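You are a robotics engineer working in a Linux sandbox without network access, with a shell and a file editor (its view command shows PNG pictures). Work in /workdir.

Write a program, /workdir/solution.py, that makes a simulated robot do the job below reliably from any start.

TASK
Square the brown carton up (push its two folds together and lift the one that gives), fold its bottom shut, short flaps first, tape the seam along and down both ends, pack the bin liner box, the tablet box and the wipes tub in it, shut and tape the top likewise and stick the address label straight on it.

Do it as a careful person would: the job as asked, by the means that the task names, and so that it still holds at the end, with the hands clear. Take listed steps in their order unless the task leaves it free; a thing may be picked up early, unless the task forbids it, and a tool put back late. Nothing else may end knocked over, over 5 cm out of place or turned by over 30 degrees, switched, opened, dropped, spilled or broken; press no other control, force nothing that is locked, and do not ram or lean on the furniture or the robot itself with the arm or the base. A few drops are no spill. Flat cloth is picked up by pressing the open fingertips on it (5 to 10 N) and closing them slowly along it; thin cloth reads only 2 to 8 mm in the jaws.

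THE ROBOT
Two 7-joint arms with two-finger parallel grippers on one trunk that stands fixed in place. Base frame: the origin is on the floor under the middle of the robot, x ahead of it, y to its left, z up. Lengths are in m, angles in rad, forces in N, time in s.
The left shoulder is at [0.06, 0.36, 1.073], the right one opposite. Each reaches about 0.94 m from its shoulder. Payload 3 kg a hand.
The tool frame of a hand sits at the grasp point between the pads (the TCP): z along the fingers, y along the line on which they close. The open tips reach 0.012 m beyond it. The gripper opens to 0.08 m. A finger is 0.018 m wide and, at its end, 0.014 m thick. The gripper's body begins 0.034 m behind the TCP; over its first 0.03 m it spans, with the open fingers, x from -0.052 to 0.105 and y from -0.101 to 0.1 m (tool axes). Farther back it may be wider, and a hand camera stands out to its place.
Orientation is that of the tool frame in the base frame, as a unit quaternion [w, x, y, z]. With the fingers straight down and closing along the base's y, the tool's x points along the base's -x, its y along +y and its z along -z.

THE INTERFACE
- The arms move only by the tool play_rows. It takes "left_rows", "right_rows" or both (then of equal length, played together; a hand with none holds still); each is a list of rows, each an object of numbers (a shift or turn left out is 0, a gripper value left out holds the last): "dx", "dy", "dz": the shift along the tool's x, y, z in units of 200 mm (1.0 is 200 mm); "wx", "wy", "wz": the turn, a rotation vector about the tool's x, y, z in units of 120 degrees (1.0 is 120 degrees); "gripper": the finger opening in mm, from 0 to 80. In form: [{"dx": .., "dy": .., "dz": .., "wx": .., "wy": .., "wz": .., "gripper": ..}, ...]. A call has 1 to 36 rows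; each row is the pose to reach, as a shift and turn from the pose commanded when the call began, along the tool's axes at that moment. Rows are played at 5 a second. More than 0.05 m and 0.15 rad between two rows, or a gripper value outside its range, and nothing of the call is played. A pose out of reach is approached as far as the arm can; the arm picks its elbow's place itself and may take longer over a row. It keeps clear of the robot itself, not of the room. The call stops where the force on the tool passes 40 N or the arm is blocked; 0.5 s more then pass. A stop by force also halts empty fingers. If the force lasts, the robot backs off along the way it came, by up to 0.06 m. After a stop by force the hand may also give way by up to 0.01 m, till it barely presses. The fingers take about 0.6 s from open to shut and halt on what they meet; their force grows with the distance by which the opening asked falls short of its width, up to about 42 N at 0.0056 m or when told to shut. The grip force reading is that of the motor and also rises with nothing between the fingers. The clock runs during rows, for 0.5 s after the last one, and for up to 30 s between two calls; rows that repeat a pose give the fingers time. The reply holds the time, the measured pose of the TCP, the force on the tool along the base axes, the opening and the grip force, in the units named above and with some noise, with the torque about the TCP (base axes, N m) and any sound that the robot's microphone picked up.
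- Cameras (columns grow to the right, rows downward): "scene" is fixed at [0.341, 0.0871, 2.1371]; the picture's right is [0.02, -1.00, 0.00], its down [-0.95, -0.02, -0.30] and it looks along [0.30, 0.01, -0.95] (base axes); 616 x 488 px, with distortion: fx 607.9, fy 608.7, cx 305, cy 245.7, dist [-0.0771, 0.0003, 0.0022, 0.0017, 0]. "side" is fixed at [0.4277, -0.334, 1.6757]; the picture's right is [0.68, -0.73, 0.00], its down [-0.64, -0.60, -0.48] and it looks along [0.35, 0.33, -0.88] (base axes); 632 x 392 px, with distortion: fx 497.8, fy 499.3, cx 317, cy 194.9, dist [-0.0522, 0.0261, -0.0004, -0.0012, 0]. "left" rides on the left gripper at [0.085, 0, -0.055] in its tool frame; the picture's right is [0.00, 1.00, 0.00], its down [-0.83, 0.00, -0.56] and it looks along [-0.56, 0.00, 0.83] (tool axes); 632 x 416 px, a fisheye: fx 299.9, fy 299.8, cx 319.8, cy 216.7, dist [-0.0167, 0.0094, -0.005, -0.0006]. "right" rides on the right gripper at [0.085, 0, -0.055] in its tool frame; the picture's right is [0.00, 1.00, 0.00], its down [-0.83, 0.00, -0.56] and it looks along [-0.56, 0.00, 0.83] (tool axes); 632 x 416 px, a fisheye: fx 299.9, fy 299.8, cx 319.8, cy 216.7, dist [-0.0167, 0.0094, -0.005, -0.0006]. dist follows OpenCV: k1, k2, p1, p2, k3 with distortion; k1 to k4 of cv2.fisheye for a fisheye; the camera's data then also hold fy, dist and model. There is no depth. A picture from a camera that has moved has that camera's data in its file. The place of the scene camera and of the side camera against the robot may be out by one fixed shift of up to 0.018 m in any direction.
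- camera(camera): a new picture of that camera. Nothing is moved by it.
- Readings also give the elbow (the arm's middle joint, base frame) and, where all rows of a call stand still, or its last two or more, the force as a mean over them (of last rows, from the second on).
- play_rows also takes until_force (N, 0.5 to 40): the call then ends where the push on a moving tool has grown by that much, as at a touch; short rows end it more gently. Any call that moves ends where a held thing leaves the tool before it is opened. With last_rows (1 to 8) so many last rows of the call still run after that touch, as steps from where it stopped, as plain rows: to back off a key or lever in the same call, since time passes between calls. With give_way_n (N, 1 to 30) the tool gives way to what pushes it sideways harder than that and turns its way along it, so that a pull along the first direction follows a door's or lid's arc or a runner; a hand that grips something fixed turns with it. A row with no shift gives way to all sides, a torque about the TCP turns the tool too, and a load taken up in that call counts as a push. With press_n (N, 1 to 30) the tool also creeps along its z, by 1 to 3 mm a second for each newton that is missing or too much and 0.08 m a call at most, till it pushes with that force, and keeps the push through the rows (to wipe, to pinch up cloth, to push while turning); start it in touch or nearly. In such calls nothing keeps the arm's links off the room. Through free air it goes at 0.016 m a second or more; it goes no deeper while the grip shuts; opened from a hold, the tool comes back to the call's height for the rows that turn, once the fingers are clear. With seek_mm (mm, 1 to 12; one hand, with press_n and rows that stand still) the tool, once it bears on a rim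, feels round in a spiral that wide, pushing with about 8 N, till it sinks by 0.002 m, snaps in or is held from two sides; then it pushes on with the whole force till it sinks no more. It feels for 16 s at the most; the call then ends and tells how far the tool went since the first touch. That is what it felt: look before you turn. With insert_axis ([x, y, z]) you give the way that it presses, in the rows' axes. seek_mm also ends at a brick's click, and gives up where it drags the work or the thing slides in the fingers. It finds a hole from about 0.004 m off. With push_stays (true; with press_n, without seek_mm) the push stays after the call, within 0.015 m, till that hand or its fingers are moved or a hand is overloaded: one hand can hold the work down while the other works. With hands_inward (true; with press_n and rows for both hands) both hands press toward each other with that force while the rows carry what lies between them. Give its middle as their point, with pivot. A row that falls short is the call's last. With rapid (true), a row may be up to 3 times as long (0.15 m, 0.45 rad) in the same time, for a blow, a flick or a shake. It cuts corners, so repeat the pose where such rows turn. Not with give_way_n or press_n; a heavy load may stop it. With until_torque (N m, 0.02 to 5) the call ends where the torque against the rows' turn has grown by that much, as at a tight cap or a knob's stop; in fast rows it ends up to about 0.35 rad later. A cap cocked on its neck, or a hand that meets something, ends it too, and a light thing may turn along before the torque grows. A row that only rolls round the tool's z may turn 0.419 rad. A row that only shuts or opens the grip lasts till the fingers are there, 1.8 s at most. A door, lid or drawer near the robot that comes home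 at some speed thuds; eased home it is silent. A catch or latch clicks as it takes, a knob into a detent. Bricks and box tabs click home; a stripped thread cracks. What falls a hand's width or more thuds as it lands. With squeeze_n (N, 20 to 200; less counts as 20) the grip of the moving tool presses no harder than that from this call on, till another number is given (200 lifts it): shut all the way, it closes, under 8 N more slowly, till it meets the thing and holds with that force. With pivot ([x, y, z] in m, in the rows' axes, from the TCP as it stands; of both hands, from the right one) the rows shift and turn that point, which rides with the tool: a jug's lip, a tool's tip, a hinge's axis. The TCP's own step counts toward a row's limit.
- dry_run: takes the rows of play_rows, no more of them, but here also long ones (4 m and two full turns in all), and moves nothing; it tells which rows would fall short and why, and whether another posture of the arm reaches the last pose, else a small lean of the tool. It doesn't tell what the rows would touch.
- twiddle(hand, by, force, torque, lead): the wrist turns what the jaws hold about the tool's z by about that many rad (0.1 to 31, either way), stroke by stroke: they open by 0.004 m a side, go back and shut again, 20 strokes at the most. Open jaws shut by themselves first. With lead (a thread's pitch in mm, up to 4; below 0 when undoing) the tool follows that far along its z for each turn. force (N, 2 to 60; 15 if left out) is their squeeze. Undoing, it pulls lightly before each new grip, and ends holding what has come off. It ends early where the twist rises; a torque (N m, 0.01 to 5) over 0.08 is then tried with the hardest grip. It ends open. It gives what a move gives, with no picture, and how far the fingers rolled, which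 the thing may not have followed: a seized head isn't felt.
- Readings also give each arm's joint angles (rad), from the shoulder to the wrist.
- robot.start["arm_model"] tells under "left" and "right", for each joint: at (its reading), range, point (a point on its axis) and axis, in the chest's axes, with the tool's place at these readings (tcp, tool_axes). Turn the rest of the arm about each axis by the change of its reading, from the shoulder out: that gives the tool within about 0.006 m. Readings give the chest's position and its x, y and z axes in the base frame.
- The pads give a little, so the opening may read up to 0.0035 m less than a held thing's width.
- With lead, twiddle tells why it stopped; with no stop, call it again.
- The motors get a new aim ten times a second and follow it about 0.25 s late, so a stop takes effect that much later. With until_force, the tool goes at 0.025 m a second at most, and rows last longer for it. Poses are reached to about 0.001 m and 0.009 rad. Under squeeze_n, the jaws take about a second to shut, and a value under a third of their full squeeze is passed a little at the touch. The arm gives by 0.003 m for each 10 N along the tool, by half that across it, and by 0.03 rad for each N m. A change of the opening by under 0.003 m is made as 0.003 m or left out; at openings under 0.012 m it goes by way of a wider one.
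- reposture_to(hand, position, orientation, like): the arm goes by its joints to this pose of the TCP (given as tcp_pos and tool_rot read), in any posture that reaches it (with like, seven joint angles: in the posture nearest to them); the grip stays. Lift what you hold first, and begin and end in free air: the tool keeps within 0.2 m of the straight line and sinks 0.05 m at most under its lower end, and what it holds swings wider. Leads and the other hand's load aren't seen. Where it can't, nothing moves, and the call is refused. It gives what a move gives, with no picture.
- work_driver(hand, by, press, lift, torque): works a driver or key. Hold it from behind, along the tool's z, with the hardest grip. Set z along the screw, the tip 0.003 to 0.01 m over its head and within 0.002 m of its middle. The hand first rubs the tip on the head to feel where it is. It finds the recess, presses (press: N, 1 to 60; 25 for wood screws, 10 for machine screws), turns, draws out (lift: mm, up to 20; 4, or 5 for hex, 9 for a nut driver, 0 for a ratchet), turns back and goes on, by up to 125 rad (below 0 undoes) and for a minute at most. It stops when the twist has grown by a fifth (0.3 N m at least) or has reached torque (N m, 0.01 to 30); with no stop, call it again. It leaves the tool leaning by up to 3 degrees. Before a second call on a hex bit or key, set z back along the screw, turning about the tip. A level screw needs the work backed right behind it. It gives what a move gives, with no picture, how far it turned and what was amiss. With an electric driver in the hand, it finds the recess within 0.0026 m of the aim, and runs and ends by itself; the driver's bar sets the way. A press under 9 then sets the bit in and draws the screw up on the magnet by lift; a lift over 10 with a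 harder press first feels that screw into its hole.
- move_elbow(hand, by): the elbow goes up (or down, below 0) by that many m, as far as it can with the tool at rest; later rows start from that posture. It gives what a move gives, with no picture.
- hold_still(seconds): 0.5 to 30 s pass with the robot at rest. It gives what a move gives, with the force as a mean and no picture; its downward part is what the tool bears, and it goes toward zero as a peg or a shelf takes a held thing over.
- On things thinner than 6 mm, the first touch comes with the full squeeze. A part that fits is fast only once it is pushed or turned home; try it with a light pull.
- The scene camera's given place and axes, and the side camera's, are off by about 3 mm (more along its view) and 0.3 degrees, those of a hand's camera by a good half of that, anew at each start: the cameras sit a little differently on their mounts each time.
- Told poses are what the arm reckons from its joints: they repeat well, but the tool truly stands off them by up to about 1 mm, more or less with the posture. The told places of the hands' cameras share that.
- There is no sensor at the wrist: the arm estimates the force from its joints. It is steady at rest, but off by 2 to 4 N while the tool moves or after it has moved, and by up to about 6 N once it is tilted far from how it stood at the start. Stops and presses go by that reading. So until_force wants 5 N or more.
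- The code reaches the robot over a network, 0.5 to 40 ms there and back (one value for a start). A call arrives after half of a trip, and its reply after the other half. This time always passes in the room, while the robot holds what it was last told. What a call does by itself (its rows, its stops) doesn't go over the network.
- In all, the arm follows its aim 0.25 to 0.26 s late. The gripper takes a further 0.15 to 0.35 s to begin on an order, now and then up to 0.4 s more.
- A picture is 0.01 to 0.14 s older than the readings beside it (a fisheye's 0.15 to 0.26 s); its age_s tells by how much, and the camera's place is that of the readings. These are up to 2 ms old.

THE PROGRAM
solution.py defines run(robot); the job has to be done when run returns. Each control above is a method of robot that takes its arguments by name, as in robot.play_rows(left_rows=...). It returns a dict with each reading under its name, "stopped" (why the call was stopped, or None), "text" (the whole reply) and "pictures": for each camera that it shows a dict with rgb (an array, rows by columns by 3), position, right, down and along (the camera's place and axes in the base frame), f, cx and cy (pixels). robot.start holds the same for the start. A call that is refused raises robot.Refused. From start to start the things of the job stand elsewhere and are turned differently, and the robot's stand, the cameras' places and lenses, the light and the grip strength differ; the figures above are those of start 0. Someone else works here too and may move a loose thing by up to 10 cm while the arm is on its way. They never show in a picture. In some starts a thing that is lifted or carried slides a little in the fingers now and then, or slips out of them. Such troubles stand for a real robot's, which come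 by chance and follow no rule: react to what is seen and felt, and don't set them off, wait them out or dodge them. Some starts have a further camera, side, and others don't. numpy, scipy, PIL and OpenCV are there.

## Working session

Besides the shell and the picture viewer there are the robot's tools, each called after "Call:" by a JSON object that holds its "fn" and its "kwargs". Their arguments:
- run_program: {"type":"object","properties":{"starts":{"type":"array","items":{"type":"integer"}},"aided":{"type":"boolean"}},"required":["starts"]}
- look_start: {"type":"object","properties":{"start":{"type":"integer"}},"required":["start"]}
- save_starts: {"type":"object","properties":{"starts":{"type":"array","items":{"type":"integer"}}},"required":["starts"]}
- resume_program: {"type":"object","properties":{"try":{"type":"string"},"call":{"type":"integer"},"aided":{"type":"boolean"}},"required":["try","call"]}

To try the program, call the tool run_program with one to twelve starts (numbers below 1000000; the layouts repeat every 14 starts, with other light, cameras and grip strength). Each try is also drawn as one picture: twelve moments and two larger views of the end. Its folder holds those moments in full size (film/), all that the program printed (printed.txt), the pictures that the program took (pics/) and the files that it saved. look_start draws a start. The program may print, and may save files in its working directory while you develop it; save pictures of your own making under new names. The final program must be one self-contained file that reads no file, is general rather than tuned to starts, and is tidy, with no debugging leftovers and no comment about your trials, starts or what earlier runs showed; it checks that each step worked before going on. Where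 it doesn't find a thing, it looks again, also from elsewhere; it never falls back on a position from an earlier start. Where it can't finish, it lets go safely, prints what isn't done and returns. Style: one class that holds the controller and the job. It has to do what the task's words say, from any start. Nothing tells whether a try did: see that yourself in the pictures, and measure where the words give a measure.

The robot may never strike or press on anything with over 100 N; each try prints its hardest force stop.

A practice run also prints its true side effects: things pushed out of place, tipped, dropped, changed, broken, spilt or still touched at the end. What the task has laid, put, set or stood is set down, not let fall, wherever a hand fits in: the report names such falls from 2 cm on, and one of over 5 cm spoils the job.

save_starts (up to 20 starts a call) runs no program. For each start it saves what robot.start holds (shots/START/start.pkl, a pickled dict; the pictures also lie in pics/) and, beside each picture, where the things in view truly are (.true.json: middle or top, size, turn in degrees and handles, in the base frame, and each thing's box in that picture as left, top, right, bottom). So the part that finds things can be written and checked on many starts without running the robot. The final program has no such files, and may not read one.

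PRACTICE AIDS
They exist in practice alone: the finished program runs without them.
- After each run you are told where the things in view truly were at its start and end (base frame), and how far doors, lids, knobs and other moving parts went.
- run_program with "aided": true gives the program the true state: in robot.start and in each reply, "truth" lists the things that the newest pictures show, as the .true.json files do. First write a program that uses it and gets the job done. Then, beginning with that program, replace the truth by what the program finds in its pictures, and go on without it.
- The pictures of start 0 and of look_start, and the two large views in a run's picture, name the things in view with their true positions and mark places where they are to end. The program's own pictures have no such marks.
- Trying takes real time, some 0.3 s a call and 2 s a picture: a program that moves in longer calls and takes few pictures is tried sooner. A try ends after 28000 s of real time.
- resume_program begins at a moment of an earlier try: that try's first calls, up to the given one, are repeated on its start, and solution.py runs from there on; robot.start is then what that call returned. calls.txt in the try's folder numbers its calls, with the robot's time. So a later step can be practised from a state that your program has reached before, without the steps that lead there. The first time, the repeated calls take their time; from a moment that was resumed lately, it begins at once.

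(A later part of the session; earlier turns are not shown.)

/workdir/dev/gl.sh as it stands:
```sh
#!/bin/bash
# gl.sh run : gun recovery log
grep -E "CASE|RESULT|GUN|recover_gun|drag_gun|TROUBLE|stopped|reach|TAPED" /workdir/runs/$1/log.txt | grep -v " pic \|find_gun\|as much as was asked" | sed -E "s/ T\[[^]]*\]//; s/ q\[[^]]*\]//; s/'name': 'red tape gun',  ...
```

Call:
{"fn": "run_program", "kwargs": {"starts": [63,64,65,66,67,68,69,70], "aided": true}}

```text
start 63: the program ran to its end; ended at 1102 s after 462 calls; force stops 0; side effects: none; picture: runs/076_start63/film.png
truly, at the start (base frame, m): brown carton middle [0.722, 0.032, 0.752], turned -96.0 degrees; bin liner box middle [0.742, 0.263, 0.772], turned -175.0 degrees; brown carton inside top [0.678, 0.037, 0.828], turned -96.0 degrees; tablet box middle [0.892, 0.251, 0.775], turned 127.0 degrees; wipes tub middle [0.637, 0.224, 0.785], turned 139.0 degrees; address label middle [0.775, 0.393, 0.825], turned -63.0 degrees; brown carton back bottom flap middle [0.617, -0.107, 0.761], turned to 0.0 degrees (shut 90.0, open 0.0); brown carton right bottom flap middle [0.618, -0.143, 0.754], turned to -0.0 degrees (shut 90.0, open 0.0); brown carton back wall middle [0.706, -0.117, 0.761], turned to 178.0 degrees (shut 90.0, open 0.0); brown carton front bottom flap middle [0.634, 0.042, 0.752], turned to 0.0 degrees (shut 90.0, open 0.0); brown carton right wall middle [0.702, -0.152, 0.754], turned to 2.0 degrees (shut 90.0, open 0.0); brown carton left bottom flap middle [0.641, 0.076, 0.758], turned to 0.0 degrees (shut 90.0, open 0.0); label feeder middle [0.798, 0.405, 0.787], turned -63.0 degrees; brown carton left wall middle [0.726, 0.067, 0.758], turned to 2.0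 degrees (shut 90.0, open 0.0); brown carton back top flap middle [0.794, -0.127, 0.761], turned to 0.0 degrees (shut 90.0, open 0.0); brown carton front top flap middle [0.81, 0.022, 0.752], turned to 0.0 degrees (shut 90.0, open 0.0)
truly, at the end (base frame, m): brown carton middle [0.667, -0.132, 0.802], turned -179.0 degrees; bin liner box middle [0.602, -0.07, 0.78], turned 92.0 degrees; brown carton inside top [0.666, -0.055, 0.758], turned -179.0 degrees; tablet box middle [0.677, -0.084, 0.778], turned -88.0 degrees; wipes tub middle [0.663, -0.012, 0.789], turned -118.0 degrees; address label middle [0.655, -0.019, 0.855], turned -88.0 degrees; brown carton back top flap middle [0.663, -0.016, 0.853], turned to 90.2 degrees (shut 90.0, open 0.0); brown carton front top flap middle [0.667, -0.094, 0.853], turned to 90.2 degrees (shut 90.0, open 0.0); brown carton back wall middle [0.662, 0.022, 0.802], turned to 90.9 degrees (shut 90.0, open 0.0); brown carton right top flap middle [0.591, -0.056, 0.849], turned to 89.9 degrees (shut 90.0, open 0.0); brown carton left top flap middle [0.738, -0.054, 0.849], turned to 89.9 degrees (shut 90.0, open 0.0); brown carton right wall middle [0.553, -0.057, 0.802], turned to 89.1 degrees (shut 90.0, open 0.0); brown carton left wall middle [0.777, -0.052, 0.802], turned to 89.1 degrees (shut 90.0, open 0.0); brown carton back bottom flap middle [0.663, -0.016, 0.752], turned to 90.0 degrees (shut 90.0, open 0.0); brown carton front bottom flap middle [0.667, -0.094, 0.752], turned to 90.0 degrees (shut 90.0, open 0.0); brown carton right bottom flap middle [0.591, -0.056, 0.755], turned to 89.7 degrees (shut 90.0, open 0.0)
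truly, parts that move: brown carton back bottom flap turns from 90 (shut) to 0 (open) degrees: 0 at the start, -74.3 to 90.3 on the way, 90 at the end; brown carton right bottom flap turns from 90 (shut) to 0 (open) degrees: -0 at the start, -0 to 107.4 on the way, 89.7 at the end; brown carton back wall turns from 90 (shut) to 0 (open) degrees: 178 at the start, 45.1 to 178 on the way, 90.9 at the end; brown carton front bottom flap turns from 90 (shut) to 0 (open) degrees: 0 at the start, -74.9 to 90.3 on the way, 90 at the end; brown carton right wall turns from 90 (shut) to 0 (open) degrees: 2 at the start, 2 to 134.9 on the way, 89.1 at the end; brown carton left bottom flap turns from 90 (shut) to 0 (open) degrees: 0 at the start, 0 to 107.5 on the way, 89.7 at the end; brown carton left wall turns from 90 (shut) to 0 (open) degrees: 2 at the start, 2 to 134.9 on the way, 89.1 at the end; brown carton back top flap turns from 90 (shut) to 0 (open) degrees: 0 at the start, -73.8 to 90.3 on the way, 90.2 at the end
trouble in making room : the arm was stopped: stopped in row 5 (left hand): the held thing left the tool; the commanded pose is now the
trouble in packing the goods : the arm was stopped: stopped in row 6 (left hand): the held thing left the tool; the commanded pose is now the
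trouble in packing the goods : the arm was stopped: stopped in row 5 (left hand): the held thing left the tool; the commanded pose is now the
The carton is packed, taped and labelled.

start 64: the program ran to its end; ended at 1012 s after 426 calls; force stops 0; side effects: none; picture: runs/076_start64/film.png
truly, at the start (base frame, m): brown carton middle [0.653, 0.034, 0.752], turned -91.0 degrees; bin liner box middle [0.627, 0.339, 0.772], turned -10.0 degrees; brown carton inside top [0.608, 0.035, 0.828], turned -91.0 degrees; tablet box middle [0.71, 0.444, 0.775], turned -8.0 degrees; wipes tub middle [0.618, 0.255, 0.785], turned -163.0 degrees; address label middle [0.791, 0.294, 0.825], turned -88.0 degrees; brown carton back wall middle [0.65, -0.115, 0.761], turned to 178.0 degrees (shut 90.0, open 0.0); brown carton back bottom flap middle [0.562, -0.114, 0.761], turned to 0.0 degrees (shut 90.0, open 0.0); brown carton right wall middle [0.65, -0.151, 0.754], turned to 2.0 degrees (shut 90.0, open 0.0); brown carton right bottom flap middle [0.565, -0.149, 0.754], turned to -0.0 degrees (shut 90.0, open 0.0); brown carton back top flap middle [0.739, -0.117, 0.761], turned to 0.0 degrees (shut 90.0, open 0.0); brown carton right top flap middle [0.735, -0.152, 0.754], turned to -0.0 degrees (shut 90.0, open 0.0); brown carton front bottom flap middle [0.564, 0.036, 0.752], turned to 0.0 degrees (shut 90.0, open 0.0); brown carton left wall middle [0.653, 0.07, 0.758], turned to 2.0 degrees (shut 90.0, open 0.0); brown carton left bottom flap middle [0.568, 0.071, 0.758], turned to 0.0 degrees (shut 90.0, open 0.0); brown carton front top flap middle [0.741, 0.033, 0.752], turned to 0.0 degrees (shut 90.0, open 0.0)
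truly, at the end (base frame, m): brown carton middle [0.664, -0.109, 0.802], turned -179.0 degrees; bin liner box middle [0.599, -0.043, 0.78], turned -88.0 degrees; brown carton inside top [0.662, -0.032, 0.758], turned -179.0 degrees; tablet box middle [0.674, -0.056, 0.778], turned -89.0 degrees; wipes tub middle [0.657, 0.012, 0.789], turned -132.0 degrees; address label middle [0.653, 0.005, 0.855], turned -89.0 degrees; red tape gun middle [0.817, -0.366, 0.779], turned -13.0 degrees; brown carton back top flap middle [0.66, 0.007, 0.853], turned to 90.3 degrees (shut 90.0, open 0.0); brown carton back wall middle [0.659, 0.045, 0.802], turned to 90.5 degrees (shut 90.0, open 0.0); brown carton left top flap middle [0.735, -0.03, 0.849], turned to 89.9 degrees (shut 90.0, open 0.0); brown carton right top flap middle [0.588, -0.033, 0.849], turned to 89.9 degrees (shut 90.0, open 0.0); brown carton front top flap middle [0.663, -0.07, 0.853], turned to 90.2 degrees (shut 90.0, open 0.0); brown carton left wall middle [0.773, -0.029, 0.802], turned to 89.5 degrees (shut 90.0, open 0.0); brown carton back bottom flap middle [0.66, 0.007, 0.752], turned to 90.0 degrees (shut 90.0, open 0.0); brown carton right wall middle [0.55, -0.034, 0.802], turned to 89.5 degrees (shut 90.0, open 0.0); brown carton left bottom flap middle [0.735, -0.03, 0.755], turned to 89.7 degrees (shut 90.0, open 0.0)
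truly, parts that move: brown carton back wall turns from 90 (shut) to 0 (open) degrees: 178 at the start, 46.1 to 178 on the way, 90.5 at the end; brown carton back bottom flap turns from 90 (shut) to 0 (open) degrees: 0 at the start, -75.2 to 90.3 on the way, 90 at the end; brown carton right wall turns from 90 (shut) to 0 (open) degrees: 2 at the start, 2 to 133.9 on the way, 89.5 at the end; brown carton right bottom flap turns from 90 (shut) to 0 (open) degrees: -0 at the start, -0 to 107.6 on the way, 89.7 at the end; brown carton back top flap turns from 90 (shut) to 0 (open) degrees: 0 at the start, -74.1 to 90.3 on the way, 90.3 at the end; brown carton right top flap turns from 90 (shut) to 0 (open) degrees: -0 at the start, -0 to 106.7 on the way, 89.9 at the end; brown carton front bottom flap turns from 90 (shut) to 0 (open) degrees: 0 at the start, -76 to 90.3 on the way, 90 at the end; brown carton left wall turns from 90 (shut) to 0 (open) degrees: 2 at the start, 2 to 133.9 on the way, 89.5 at the end
trouble in taping the top : the arm was stopped: stopped in row 6 (right hand): the held thing left the tool; the commanded pose is now th
trouble in taping the top : the arm was stopped: stopped in row 30 (right hand): the held thing left the tool; the commanded pose is now t
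The carton is packed, taped and labelled.

start 65: the program ran to its end; ended at 897 s after 375 calls; force stops 0; side effects: none; picture: runs/076_start65/film.png
truly, at the start (base frame, m): brown carton middle [0.733, -0.021, 0.752], turned -92.0 degrees; bin liner box middle [0.759, 0.286, 0.772], turned -50.0 degrees; brown carton inside top [0.688, -0.019, 0.828], turned -92.0 degrees; tablet box middle [0.76, 0.16, 0.775], turned 72.0 degrees; wipes tub middle [0.586, 0.172, 0.785], turned -101.0 degrees; address label middle [0.935, 0.222, 0.825], turned -111.0 degrees; brown carton back bottom flap middle [0.637, -0.167, 0.761], turned to 0.0 degrees (shut 90.0, open 0.0); brown carton right bottom flap middle [0.64, -0.202, 0.754], turned to -0.0 degrees (shut 90.0, open 0.0); brown carton front bottom flap middle [0.644, -0.017, 0.752], turned to 0.0 degrees (shut 90.0, open 0.0); brown carton left bottom flap middle [0.649, 0.018, 0.758], turned to 0.0 degrees (shut 90.0, open 0.0); brown carton back wall middle [0.726, -0.171, 0.761], turned to 178.0 degrees (shut 90.0, open 0.0); brown carton left wall middle [0.734, 0.014, 0.758], turned to 2.0 degrees (shut 90.0, open 0.0); brown carton back top flap middle [0.815, -0.174, 0.761], turned to 0.0 degrees (shut 90.0, open 0.0); brown carton front top flap middle [0.821, -0.025, 0.752], turned to 0.0 degrees (shut 90.0, open 0.0); brown carton left top flap middle [0.819, 0.011, 0.758], turned to 0.0 degrees (shut 90.0, open 0.0)
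truly, at the end (base frame, m): brown carton middle [0.662, -0.12, 0.802], turned 180.0 degrees; bin liner box middle [0.596, -0.051, 0.78], turned 90.0 degrees; brown carton inside top [0.662, -0.043, 0.758], turned 180.0 degrees; tablet box middle [0.67, -0.068, 0.778], turned 90.0 degrees; wipes tub middle [0.659, 0.003, 0.789], turned -11.0 degrees; address label middle [0.653, -0.006, 0.855], turned -90.0 degrees; brown carton front top flap middle [0.662, -0.081, 0.853], turned to 90.2 degrees (shut 90.0, open 0.0); brown carton back top flap middle [0.659, -0.004, 0.853], turned to 90.2 degrees (shut 90.0, open 0.0); brown carton back wall middle [0.659, 0.034, 0.802], turned to 91.1 degrees (shut 90.0, open 0.0); brown carton right top flap middle [0.587, -0.042, 0.849], turned to 89.9 degrees (shut 90.0, open 0.0); brown carton left top flap middle [0.734, -0.044, 0.849], turned to 89.9 degrees (shut 90.0, open 0.0); brown carton right wall middle [0.548, -0.043, 0.802], turned to 88.9 degrees (shut 90.0, open 0.0); brown carton back bottom flap middle [0.659, -0.004, 0.752], turned to 90.0 degrees (shut 90.0, open 0.0); brown carton front bottom flap middle [0.662, -0.081, 0.752], turned to 90.0 degrees (shut 90.0, open 0.0); brown carton left wall middle [0.772, -0.043, 0.802], turned to 88.9 degrees (shut 90.0, open 0.0); brown carton left bottom flap middle [0.734, -0.044, 0.755], turned to 89.7 degrees (shut 90.0, open 0.0)
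truly, parts that move: brown carton back bottom flap turns from 90 (shut) to 0 (open) degrees: 0 at the start, -74.6 to 90.3 on the way, 90 at the end; brown carton right bottom flap turns from 90 (shut) to 0 (open) degrees: -0 at the start, -0 to 107.7 on the way, 89.7 at the end; brown carton front bottom flap turns from 90 (shut) to 0 (open) degrees: 0 at the start, -75.4 to 90.3 on the way, 90 at the end; brown carton left bottom flap turns from 90 (shut) to 0 (open) degrees: 0 at the start, 0 to 106.9 on the way, 89.7 at the end; brown carton back wall turns from 90 (shut) to 0 (open) degrees: 178 at the start, 45 to 178 on the way, 91.1 at the end; brown carton left wall turns from 90 (shut) to 0 (open) degrees: 2 at the start, 2 to 135 on the way, 88.9 at the end; brown carton back top flap turns from 90 (shut) to 0 (open) degrees: 0 at the start, -73.9 to 90.3 on the way, 90.2 at the end; brown carton front top flap turns from 90 (shut) to 0 (open) degrees: 0 at the start, -73.7 to 90.3 on the way, 90.2 at the end
The carton is packed, taped and labelled.

start 66: the program ran to its end; ended at 923 s after 387 calls; force stops 0; side effects: none; picture: runs/076_start66/film.png
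truly, at the start (base frame, m): brown carton middle [0.668, -0.026, 0.752], turned -93.0 degrees; bin liner box middle [0.742, 0.334, 0.772], turned -53.0 degrees; brown carton inside top [0.623, -0.024, 0.828], turned -93.0 degrees; tablet box middle [0.717, 0.171, 0.775], turned -47.0 degrees; wipes tub middle [0.622, 0.192, 0.785], turned -139.0 degrees; address label middle [0.851, 0.253, 0.825], turned -91.0 degrees; brown carton back wall middle [0.66, -0.176, 0.761], turned to 178.0 degrees (shut 90.0, open 0.0); brown carton back top flap middle [0.749, -0.18, 0.761], turned to 0.0 degrees (shut 90.0, open 0.0); brown carton right wall middle [0.658, -0.211, 0.754], turned to 2.0 degrees (shut 90.0, open 0.0); brown carton right top flap middle [0.743, -0.215, 0.754], turned to -0.0 degrees (shut 90.0, open 0.0); brown carton back bottom flap middle [0.571, -0.171, 0.761], turned to 0.0 degrees (shut 90.0, open 0.0); brown carton right bottom flap middle [0.573, -0.206, 0.754], turned to -0.0 degrees (shut 90.0, open 0.0); brown carton front top flap middle [0.756, -0.031, 0.752], turned to 0.0 degrees (shut 90.0, open 0.0); brown carton left wall middle [0.669, 0.009, 0.758], turned to 2.0 degrees (shut 90.0, open 0.0); brown carton front bottom flap middle [0.579, -0.021, 0.752], turned to 0.0 degrees (shut 90.0, open 0.0); brown carton left top flap middle [0.754, 0.005, 0.758], turned to 0.0 degrees (shut 90.0, open 0.0)
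truly, at the end (base frame, m): brown carton middle [0.662, -0.131, 0.802], turned -178.0 degrees; bin liner box middle [0.595, -0.065, 0.78], turned 92.0 degrees; brown carton inside top [0.66, -0.054, 0.758], turned -178.0 degrees; tablet box middle [0.67, -0.078, 0.778], turned 92.0 degrees; wipes tub middle [0.657, -0.011, 0.789], turned -47.0 degrees; address label middle [0.651, -0.017, 0.855], turned -88.0 degrees; brown carton front top flap middle [0.661, -0.092, 0.853], turned to 90.2 degrees (shut 90.0, open 0.0); brown carton back top flap middle [0.656, -0.015, 0.853], turned to 90.2 degrees (shut 90.0, open 0.0); brown carton back wall middle [0.655, 0.023, 0.802], turned to 91.1 degrees (shut 90.0, open 0.0); brown carton right top flap middle [0.585, -0.055, 0.849], turned to 89.9 degrees (shut 90.0, open 0.0); brown carton left top flap middle [0.732, -0.052, 0.849], turned to 89.9 degrees (shut 90.0, open 0.0); brown carton right wall middle [0.547, -0.057, 0.802], turned to 88.9 degrees (shut 90.0, open 0.0); brown carton left wall middle [0.77, -0.05, 0.802], turned to 88.9 degrees (shut 90.0, open 0.0); brown carton front bottom flap middle [0.661, -0.092, 0.752], turned to 90.0 degrees (shut 90.0, open 0.0); brown carton back bottom flap middle [0.656, -0.015, 0.752], turned to 90.0 degrees (shut 90.0, open 0.0); brown carton right bottom flap middle [0.585, -0.055, 0.755], turned to 89.7 degrees (shut 90.0, open 0.0)
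truly, parts that move: brown carton back wall turns from 90 (shut) to 0 (open) degrees: 178 at the start, 45.9 to 178 on the way, 91.1 at the end; brown carton back top flap turns from 90 (shut) to 0 (open) degrees: 0 at the start, -74.6 to 90.3 on the way, 90.2 at the end; brown carton right wall turns from 90 (shut) to 0 (open) degrees: 2 at the start, 2 to 134.1 on the way, 88.9 at the end; brown carton right top flap turns from 90 (shut) to 0 (open) degrees: -0 at the start, -0.1 to 107.1 on the way, 89.9 at the end; brown carton back bottom flap turns from 90 (shut) to 0 (open) degrees: 0 at the start, -74.8 to 90.3 on the way, 90 at the end; brown carton right bottom flap turns from 90 (shut) to 0 (open) degrees: -0 at the start, -0 to 107.6 on the way, 89.7 at the end; brown carton front top flap turns from 90 (shut) to 0 (open) degrees: 0 at the start, -74.8 to 90.3 on the way, 90.2 at the end; brown carton left wall turns from 90 (shut) to 0 (open) degrees: 2 at the start, 2 to 134.1 on the way, 88.9 at the end
The carton is packed, taped and labelled.

start 67: the program ran to its end; ended at 981 s after 414 calls; force stops 0; side effects: none; picture: runs/076_start67/film.png
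truly, at the start (base frame, m): brown carton middle [0.683, 0.018, 0.752], turned -90.0 degrees; bin liner box middle [0.695, 0.217, 0.772], turned -25.0 degrees; brown carton inside top [0.639, 0.019, 0.828], turned -90.0 degrees; tablet box middle [0.757, 0.425, 0.775], turned -90.0 degrees; wipes tub middle [0.592, 0.198, 0.785], turned 127.0 degrees; address label middle [0.875, 0.31, 0.825], turned -90.0 degrees; brown carton back bottom flap middle [0.594, -0.131, 0.761], turned to 0.0 degrees (shut 90.0, open 0.0); brown carton right bottom flap middle [0.597, -0.166, 0.754], turned to -0.0 degrees (shut 90.0, open 0.0); brown carton front bottom flap middle [0.595, 0.019, 0.752], turned to 0.0 degrees (shut 90.0, open 0.0); brown carton left bottom flap middle [0.599, 0.054, 0.758], turned to 0.0 degrees (shut 90.0, open 0.0); brown carton back wall middle [0.683, -0.131, 0.761], turned to 178.0 degrees (shut 90.0, open 0.0); brown carton right wall middle [0.682, -0.167, 0.754], turned to 2.0 degrees (shut 90.0, open 0.0); brown carton left wall middle [0.684, 0.054, 0.758], turned to 2.0 degrees (shut 90.0, open 0.0); brown carton back top flap middle [0.771, -0.132, 0.761], turned to 0.0 degrees (shut 90.0, open 0.0); brown carton right top flap middle [0.767, -0.167, 0.754], turned to -0.0 degrees (shut 90.0, open 0.0); brown carton front top flap middle [0.772, 0.018, 0.752], turned to 0.0 degrees (shut 90.0, open 0.0)
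truly, at the end (base frame, m): brown carton middle [0.661, -0.187, 0.802], turned 180.0 degrees; bin liner box middle [0.6, -0.122, 0.78], turned 90.0 degrees; brown carton inside top [0.661, -0.11, 0.758], turned 180.0 degrees; tablet box middle [0.673, -0.141, 0.778], turned -89.0 degrees; wipes tub middle [0.658, -0.071, 0.789], turned -142.0 degrees; address label middle [0.652, -0.074, 0.855], turned -90.0 degrees; brown carton front top flap middle [0.661, -0.148, 0.853], turned to 90.2 degrees (shut 90.0, open 0.0); brown carton back top flap middle [0.661, -0.071, 0.853], turned to 90.2 degrees (shut 90.0, open 0.0); brown carton back wall middle [0.661, -0.033, 0.802], turned to 90.4 degrees (shut 90.0, open 0.0); brown carton left top flap middle [0.735, -0.11, 0.849], turned to 89.9 degrees (shut 90.0, open 0.0); brown carton right top flap middle [0.587, -0.109, 0.849], turned to 89.9 degrees (shut 90.0, open 0.0); red tape gun middle [0.751, -0.382, 0.779], turned 12.0 degrees; brown carton front bottom flap middle [0.661, -0.148, 0.752], turned to 90.0 degrees (shut 90.0, open 0.0); brown carton left wall middle [0.773, -0.11, 0.802], turned to 89.6 degrees (shut 90.0, open 0.0); brown carton right wall middle [0.549, -0.109, 0.802], turned to 89.6 degrees (shut 90.0, open 0.0); brown carton back bottom flap middle [0.661, -0.071, 0.752], turned to 90.0 degrees (shut 90.0, open 0.0)
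truly, parts that move: brown carton back bottom flap turns from 90 (shut) to 0 (open) degrees: 0 at the start, -74.5 to 90.3 on the way, 90 at the end; brown carton right bottom flap turns from 90 (shut) to 0 (open) degrees: -0 at the start, -0 to 107.9 on the way, 89.7 at the end; brown carton front bottom flap turns from 90 (shut) to 0 (open) degrees: 0 at the start, -74 to 90.3 on the way, 90 at the end; brown carton left bottom flap turns from 90 (shut) to 0 (open) degrees: 0 at the start, -0.9 to 106.4 on the way, 89.7 at the end; brown carton back wall turns from 90 (shut) to 0 (open) degrees: 178 at the start, 45.4 to 178 on the way, 90.4 at the end; brown carton right wall turns from 90 (shut) to 0 (open) degrees: 2 at the start, 2 to 134.6 on the way, 89.6 at the end; brown carton left wall turns from 90 (shut) to 0 (open) degrees: 2 at the start, 2 to 134.6 on the way, 89.6 at the end; brown carton back top flap turns from 90 (shut) to 0 (open) degrees: 0 at the start, -73.8 to 90.3 on the way, 90.2 at the end
trouble in taping the bottom : the arm was stopped: stopped in row 10 (right hand): the held thing left the tool; the commanded pose is now t
The carton is packed, taped and labelled.

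start 68: the program ran to its end; ended at 841 s after 372 calls; force stops 2, the hardest at 40 N; side effects: none; picture: runs/076_start68/film.png
truly, at the start (base frame, m): brown carton middle [0.688, 0.049, 0.752], turned -94.0 degrees; bin liner box middle [0.84, 0.412, 0.772], turned -102.0 degrees; brown carton inside top [0.643, 0.052, 0.828], turned -94.0 degrees; tablet box middle [0.767, 0.232, 0.775], turned -97.0 degrees; wipes tub middle [0.628, 0.227, 0.785], turned -112.0 degrees; address label middle [0.917, 0.241, 0.825], turned -97.0 degrees; brown carton right bottom flap middle [0.59, -0.13, 0.754], turned to -0.0 degrees (shut 90.0, open 0.0); brown carton back bottom flap middle [0.589, -0.094, 0.761], turned to 0.0 degrees (shut 90.0, open 0.0); brown carton back wall middle [0.677, -0.1, 0.761], turned to 178.0 degrees (shut 90.0, open 0.0); brown carton right wall middle [0.675, -0.136, 0.754], turned to 2.0 degrees (shut 90.0, open 0.0); brown carton right top flap middle [0.76, -0.141, 0.754], turned to -0.0 degrees (shut 90.0, open 0.0); brown carton back top flap middle [0.766, -0.106, 0.761], turned to 0.0 degrees (shut 90.0, open 0.0); brown carton front bottom flap middle [0.599, 0.055, 0.752], turned to 0.0 degrees (shut 90.0, open 0.0); red tape gun middle [0.789, -0.383, 0.779], turned 6.0 degrees; brown carton left bottom flap middle [0.605, 0.09, 0.758], turned to 0.0 degrees (shut 90.0, open 0.0); brown carton left wall middle [0.69, 0.084, 0.758], turned to 2.0 degrees (shut 90.0, open 0.0)
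truly, at the end (base frame, m): bin liner box middle [0.84, 0.412, 0.772], turned -102.0 degrees; brown carton inside top [0.308, -0.094, 0.078], turned -138.0 degrees; tablet box middle [0.767, 0.232, 0.775], turned -97.0 degrees; wipes tub middle [0.633, 0.26, 0.785], turned -112.0 degrees; address label middle [0.917, 0.241, 0.825], turned -97.0 degrees; red tape gun middle [0.785, -0.38, 0.779], turned 8.0 degrees
truly, parts that move: brown carton right bottom flap turns from 90 (shut) to 0 (open) degrees: -0 at the start, -0 to 107.6 on the way, 87.5 at the end; brown carton back bottom flap turns from 90 (shut) to 0 (open) degrees: 0 at the start, -74.5 to 90.3 on the way, 52.3 at the end; brown carton back wall turns from 90 (shut) to 0 (open) degrees: 178 at the start, 45.6 to 178 on the way, 90.5 at the end; brown carton right wall turns from 90 (shut) to 0 (open) degrees: 2 at the start, 2 to 134.4 on the way, 89.5 at the end; brown carton right top flap turns from 90 (shut) to 0 (open) degrees: -0 at the start, -0 to 1.4 on the way, 1.3 at the end; brown carton back top flap turns from 90 (shut) to 0 (open) degrees: 0 at the start, -0.1 to 9.5 on the way, -0.1 at the end; brown carton front bottom flap turns from 90 (shut) to 0 (open) degrees: 0 at the start, -73.8 to 90.2 on the way, 52.3 at the end; brown carton left bottom flap turns from 90 (shut) to 0 (open) degrees: 0 at the start, 0 to 107.7 on the way, 87.4 at the end
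trouble in taping the bottom : the arm was stopped: stopped in row 11 (right hand): the held thing left the tool; the commanded pose is now t
trouble in taping the bottom : a pose is out of reach
trouble in taping the bottom : the arm was stopped: stopped in row 18 (right hand): the arm was blocked (hand on something outside); the comm
trouble in taping the bottom : the arm was stopped: stopped in row 21 (right hand): the arm was blocked (forearm on something outside); the c
trouble in taping the bottom : the arm was stopped: stopped in row 21 (right hand): the arm was blocked (hand on something outside); the comm
trouble in taping the bottom : the arm was stopped: stopped in row 11 (right hand): the force on the tool passed its limit at 40 N (the readi
trouble in taping the bottom : the arm was stopped: stopped in row 13 (right hand): the arm was blocked (forearm on something outside); the c
trouble in taping the bottom : the arm was stopped: stopped in row 13 (right hand): the arm was blocked (forearm on something outside); the c
trouble in taping the bottom : the arm was stopped: stopped in row 7 (right hand): the force on the tool passed its limit at 40 N (the readin
trouble in taping the bottom : the carton isn't found as it should be
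Given up because the carton isn't found as it should be. Not done: taping the bottom; turning the carton upright; setting it straight again; opening the long top flaps; packing the goods; folding the short top flaps; folding the long top flaps; taping the top; sticking the label on; pressing the label down straight; putting the tape gun back

start 69: the program ran to its end; ended at 907 s after 374 calls; force stops 0; side effects: none; picture: runs/076_start69/film.png
truly, at the start (base frame, m): brown carton middle [0.711, -0.105, 0.752], turned -84.0 degrees; bin liner box middle [0.743, 0.15, 0.772], turned 139.0 degrees; brown carton inside top [0.667, -0.11, 0.828], turned -84.0 degrees; tablet box middle [0.583, 0.156, 0.775], turned 70.0 degrees; wipes tub middle [0.654, 0.302, 0.785], turned -14.0 degrees; address label middle [0.953, 0.193, 0.825], turned -68.0 degrees; brown carton back bottom flap middle [0.64, -0.264, 0.761], turned to 0.0 degrees (shut 90.0, open 0.0); brown carton right bottom flap middle [0.648, -0.298, 0.754], turned to -0.0 degrees (shut 90.0, open 0.0); brown carton front bottom flap middle [0.623, -0.115, 0.752], turned to 0.0 degrees (shut 90.0, open 0.0); brown carton left bottom flap middle [0.623, -0.08, 0.758], turned to 0.0 degrees (shut 90.0, open 0.0); brown carton back wall middle [0.728, -0.254, 0.761], turned to 178.0 degrees (shut 90.0, open 0.0); brown carton right wall middle [0.732, -0.289, 0.754], turned to 2.0 degrees (shut 90.0, open 0.0); brown carton left wall middle [0.707, -0.07, 0.758], turned to 2.0 degrees (shut 90.0, open 0.0)
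truly, at the end (base frame, m): brown carton middle [0.664, -0.136, 0.802], turned -179.0 degrees; bin liner box middle [0.599, -0.071, 0.78], turned -89.0 degrees; brown carton inside top [0.663, -0.059, 0.758], turned -179.0 degrees; tablet box middle [0.673, -0.087, 0.778], turned 90.0 degrees; wipes tub middle [0.661, -0.017, 0.789], turned 77.0 degrees; address label middle [0.655, -0.022, 0.855], turned -89.0 degrees; brown carton front top flap middle [0.663, -0.098, 0.853], turned to 90.2 degrees (shut 90.0, open 0.0); brown carton back top flap middle [0.66, -0.02, 0.853], turned to 90.2 degrees (shut 90.0, open 0.0); brown carton back wall middle [0.66, 0.018, 0.802], turned to 90.9 degrees (shut 90.0, open 0.0); brown carton right top flap middle [0.588, -0.059, 0.849], turned to 89.9 degrees (shut 90.0, open 0.0); brown carton left top flap middle [0.735, -0.059, 0.849], turned to 89.9 degrees (shut 90.0, open 0.0); brown carton right wall middle [0.55, -0.06, 0.802], turned to 89.1 degrees (shut 90.0, open 0.0); brown carton front bottom flap middle [0.663, -0.098, 0.752], turned to 90.0 degrees (shut 90.0, open 0.0); brown carton back bottom flap middle [0.66, -0.02, 0.752], turned to 90.0 degrees (shut 90.0, open 0.0); brown carton left wall middle [0.773, -0.058, 0.802], turned to 89.1 degrees (shut 90.0, open 0.0); brown carton right bottom flap middle [0.588, -0.059, 0.755], turned to 89.7 degrees (shut 90.0, open 0.0)
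truly, parts that move: brown carton back bottom flap turns from 90 (shut) to 0 (open) degrees: 0 at the start, -75.1 to 90.3 on the way, 90 at the end; brown carton right bottom flap turns from 90 (shut) to 0 (open) degrees: -0 at the start, -0 to 107.4 on the way, 89.7 at the end; brown carton front bottom flap turns from 90 (shut) to 0 (open) degrees: 0 at the start, -75.3 to 90.3 on the way, 90 at the end; brown carton left bottom flap turns from 90 (shut) to 0 (open) degrees: 0 at the start, 0 to 108.2 on the way, 89.7 at the end; brown carton back wall turns from 90 (shut) to 0 (open) degrees: 178 at the start, 45.5 to 178 on the way, 90.9 at the end; brown carton right wall turns from 90 (shut) to 0 (open) degrees: 2 at the start, 2 to 134.5 on the way, 89.1 at the end; brown carton left wall turns from 90 (shut) to 0 (open) degrees: 2 at the start, 2 to 134.5 on the way, 89.1 at the end; brown carton back top flap turns from 90 (shut) to 0 (open) degrees: 0 at the start, -74.2 to 90.3 on the way, 90.2 at the end
The carton is packed, taped and labelled.

start 70: the program ran to its end; ended at 960 s after 396 calls; force stops 0; side effects: none; picture: runs/076_start70/film.png
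truly, at the start (base frame, m): brown carton middle [0.74, 0.025, 0.752], turned -90.0 degrees; bin liner box middle [0.708, 0.396, 0.772], turned 97.0 degrees; brown carton inside top [0.695, 0.025, 0.828], turned -90.0 degrees; tablet box middle [0.768, 0.261, 0.775], turned -127.0 degrees; wipes tub middle [0.607, 0.333, 0.785], turned 42.0 degrees; address label middle [0.875, 0.31, 0.825], turned -90.0 degrees; brown carton back bottom flap middle [0.651, -0.125, 0.761], turned to 0.0 degrees (shut 90.0, open 0.0); brown carton back wall middle [0.74, -0.125, 0.761], turned to 178.0 degrees (shut 90.0, open 0.0); brown carton front bottom flap middle [0.651, 0.025, 0.752], turned to 0.0 degrees (shut 90.0, open 0.0); brown carton back top flap middle [0.829, -0.125, 0.761], turned to 0.0 degrees (shut 90.0, open 0.0); brown carton left bottom flap middle [0.655, 0.06, 0.758], turned to 0.0 degrees (shut 90.0, open 0.0); brown carton left wall middle [0.74, 0.06, 0.758], turned to 2.0 degrees (shut 90.0, open 0.0); brown carton front top flap middle [0.829, 0.025, 0.752], turned to 0.0 degrees (shut 90.0, open 0.0); brown carton left top flap middle [0.825, 0.06, 0.758], turned to 0.0 degrees (shut 90.0, open 0.0); red tape gun middle [0.749, -0.386, 0.779], turned 10.0 degrees
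truly, at the end (base frame, m): brown carton middle [0.664, -0.135, 0.802], turned -180.0 degrees; bin liner box middle [0.599, -0.073, 0.78], turned 90.0 degrees; brown carton inside top [0.664, -0.058, 0.758], turned -180.0 degrees; tablet box middle [0.672, -0.087, 0.778], turned -89.0 degrees; wipes tub middle [0.66, -0.018, 0.789], turned 135.0 degrees; address label middle [0.654, -0.021, 0.855], turned -90.0 degrees; brown carton back top flap middle [0.659, -0.02, 0.853], turned to 90.2 degrees (shut 90.0, open 0.0); brown carton front top flap middle [0.664, -0.097, 0.853], turned to 90.2 degrees (shut 90.0, open 0.0); brown carton back wall middle [0.659, 0.019, 0.802], turned to 91.7 degrees (shut 90.0, open 0.0); brown carton right top flap middle [0.588, -0.058, 0.849], turned to 89.9 degrees (shut 90.0, open 0.0); brown carton left top flap middle [0.735, -0.059, 0.849], turned to 89.9 degrees (shut 90.0, open 0.0); brown carton back bottom flap middle [0.659, -0.02, 0.752], turned to 90.0 degrees (shut 90.0, open 0.0); brown carton right wall middle [0.55, -0.059, 0.802], turned to 88.3 degrees (shut 90.0, open 0.0); brown carton left wall middle [0.774, -0.057, 0.802], turned to 88.3 degrees (shut 90.0, open 0.0); brown carton front bottom flap middle [0.664, -0.097, 0.752], turned to 90.0 degrees (shut 90.0, open 0.0); red tape gun middle [0.753, -0.385, 0.779], turned 12.0 degrees
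truly, parts that move: brown carton back bottom flap turns from 90 (shut) to 0 (open) degrees: 0 at the start, -73.4 to 90.3 on the way, 90 at the end; brown carton back wall turns from 90 (shut) to 0 (open) degrees: 178 at the start, 45.3 to 178 on the way, 91.7 at the end; brown carton front bottom flap turns from 90 (shut) to 0 (open) degrees: 0 at the start, -73.7 to 90.3 on the way, 90 at the end; brown carton back top flap turns from 90 (shut) to 0 (open) degrees: 0 at the start, -73.9 to 90.3 on the way, 90.2 at the end; brown carton left bottom flap turns from 90 (shut) to 0 (open) degrees: 0 at the start, 0 to 106 on the way, 89.7 at the end; brown carton left wall turns from 90 (shut) to 0 (open) degrees: 2 at the start, 2 to 134.7 on the way, 88.3 at the end; brown carton front top flap turns from 90 (shut) to 0 (open) degrees: 0 at the start, -73.9 to 90.3 on the way, 90.2 at the end; brown carton left top flap turns from 90 (shut) to 0 (open) degrees: 0 at the start, 0 to 107.1 on the way, 89.9 at the end
trouble in packing the goods : the arm was stopped: stopped in row 14 (left hand): the held thing left the tool; the commanded pose is now th
The carton is packed, taped and labelled.
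```

```bash
cd /workdir; ls runs | tail -12; dev/gl.sh 076_start68 2>&1 | tail -40
```

```text
074_start60
074_start61
074_start62
075_start59
076_start63
076_start64
076_start65
076_start66
076_start67
076_start68
076_start69
076_start70
   GUN at [983 -91 778] u [-0.54 0.84 -0.03] v [-0.83 -0.53 0.16] w [0.12 0.12 0.99]
239 travel:575  |r [891 10 956] F[2.9 -0.8 -2.0] w10.1 g0
     >> stopped in row 11 (right hand): the force on the tool passed its limit at 40 N (the readings are from after the stop)
!!! TROUBLE the arm was stopped: stopped in row 11 (right hand): the force on the tool passed its limit at 40 N (the readings are from after the stop)
   GUN sc 0.89 {'centre': [0.757, -0.378, 0.933], 'yaw': 67.0, 'tilt': 91, 'foot_top_z': [0.778, 1.087], 'handles': [[0.739, -0.379, 1.026]]}
   GUN at [983 -92 777] u [-0.53 0.84 -0.04] v [-0.84 -0.52 0.16] w [0.11 0.12 0.99]
257 travel:575  |r [892 13 916] F[3.5 -0.4 -1.6] w0.0 g18
     >> stopped in row 13 (right hand): the arm was blocked (forearm on something outside)
!!! TROUBLE the arm was stopped: stopped in row 13 (right hand): the arm was blocked (forearm on something outside)
   GUN sc 0.88 {'centre': [0.757, -0.378, 0.933], 'yaw': 67.0, 'tilt': 91, 'foot_top_z': [0.778, 1.087], 'handles': [[0.739, -0.379, 1.026]]}
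   GUN at [983 -91 778] u [-0.54 0.84 -0.04] v [-0.84 -0.53 0.15] w [0.11 0.11 0.99]
275 travel:575  |r [895 14 925] F[1.1 -2.0 -4.5] w0.0 g19
     >> stopped in row 13 (right hand): the arm was blocked (forearm on something outside)
!!! TROUBLE the arm was stopped: stopped in row 13 (right hand): the arm was blocked (forearm on something outside)
   GUN sc 0.87 {'centre': [0.92, -0.026, 0.779], 'yaw': 123.0, 'tilt': 0, 'foot_top_z': [0.75, 0.808], 'handles': [[0.986, -0.095, 0.779]]}
   GUN at [983 -93 778] u [-0.53 0.85 -0.04] v [-0.84 -0.52 0.14] w [0.10 0.11 0.99]
299 travel:575  |r [891 11 854] F[2.9 0.1 -1.0] w0.0 g19
300 drag_gun:1176  |r [891 10 826] F[1.7 0.0 0.5] w0.0 g19
     >> right hand out of reach, approached as far as the arm can: row 9 (row 9: the arm is stretched; short by 0.005 m and 0.0 rad)
301 drag_gun:1178  |r [917 -263 825] F[4.0 8.9 27.6] w0.0 g18
302 drag_gun:1178  |r [889 -307 827] F[1.0 0.1 4.5] w9.7 g0
     >> stopped in row 7 (right hand): the force on the tool passed its limit at 40 N (the readings are from after the stop)
!!! TROUBLE the arm was stopped: stopped in row 7 (right hand): the force on the tool passed its limit at 40 N (the readings are from after the stop)
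   GUN sc 0.79 {'centre': [0.917, -0.357, 0.779], 'yaw': 126.0, 'tilt': 0, 'foot_top_z': [0.75, 0.808], 'handles': [[0.986, -0.423, 0.779]]}
   GUN at [986 -419 776] u [-0.57 0.82 -0.05] v [-0.80 -0.56 -0.21] w [-0.20 -0.08 0.98]
327 travel:575  |r [892 -316 842] F[3.4 -0.5 -1.4] w0.0 g15
328 drag_gun:1176  |r [892 -316 824] F[2.7 -0.3 0.4] w0.0 g15
329 drag_gun:1178  |r [746 -424 824] F[9.4 0.7 18.4] w0.0 g15
330 drag_gun:1179  |r [742 -424 860] F[3.5 -0.2 -1.3] w0.0 g15
   GUN sc 0.67 {'centre': [0.767, -0.464, 0.779], 'yaw': 126.0, 'tilt': 0, 'foot_top_z': [0.75, 0.808], 'handles': [[0.836, -0.53, 0.779]]}
   GUN at [835 -527 776] u [-0.58 0.82 -0.03] v [-0.81 -0.58 -0.13] w [-0.13 -0.05 0.99]
348 travel:575  |r [795 -484 833] F[3.4 -0.2 0.3] w44.9 g0
349 recover_gun:1194  |r [802 -482 774] F[3.1 -0.5 0.8] w44.9 g0
350 jaws:554  |r [802 -482 776] F[4.0 -2.0 2.7] w23.7 g24
351 recover_gun:1198  |r [803 -482 804] F[3.3 0.4 -6.5] w22.1 g24
352 travel:575  |r [752 -402 839] F[3.7 0.1 -5.7] w22.1 g24
353 recover_gun:1201  |r [753 -402 774] F[2.5 -0.5 -3.5] w22.1 g25
354 jaws:554  |r [753 -402 774] F[2.3 -0.5 -0.7] w44.9 g0
355 recover_gun:1203  |r [753 -401 864] F[4.2 0.0 -2.4] w44.9 g0
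!!! TROUBLE the carton isn't found as it should be
```

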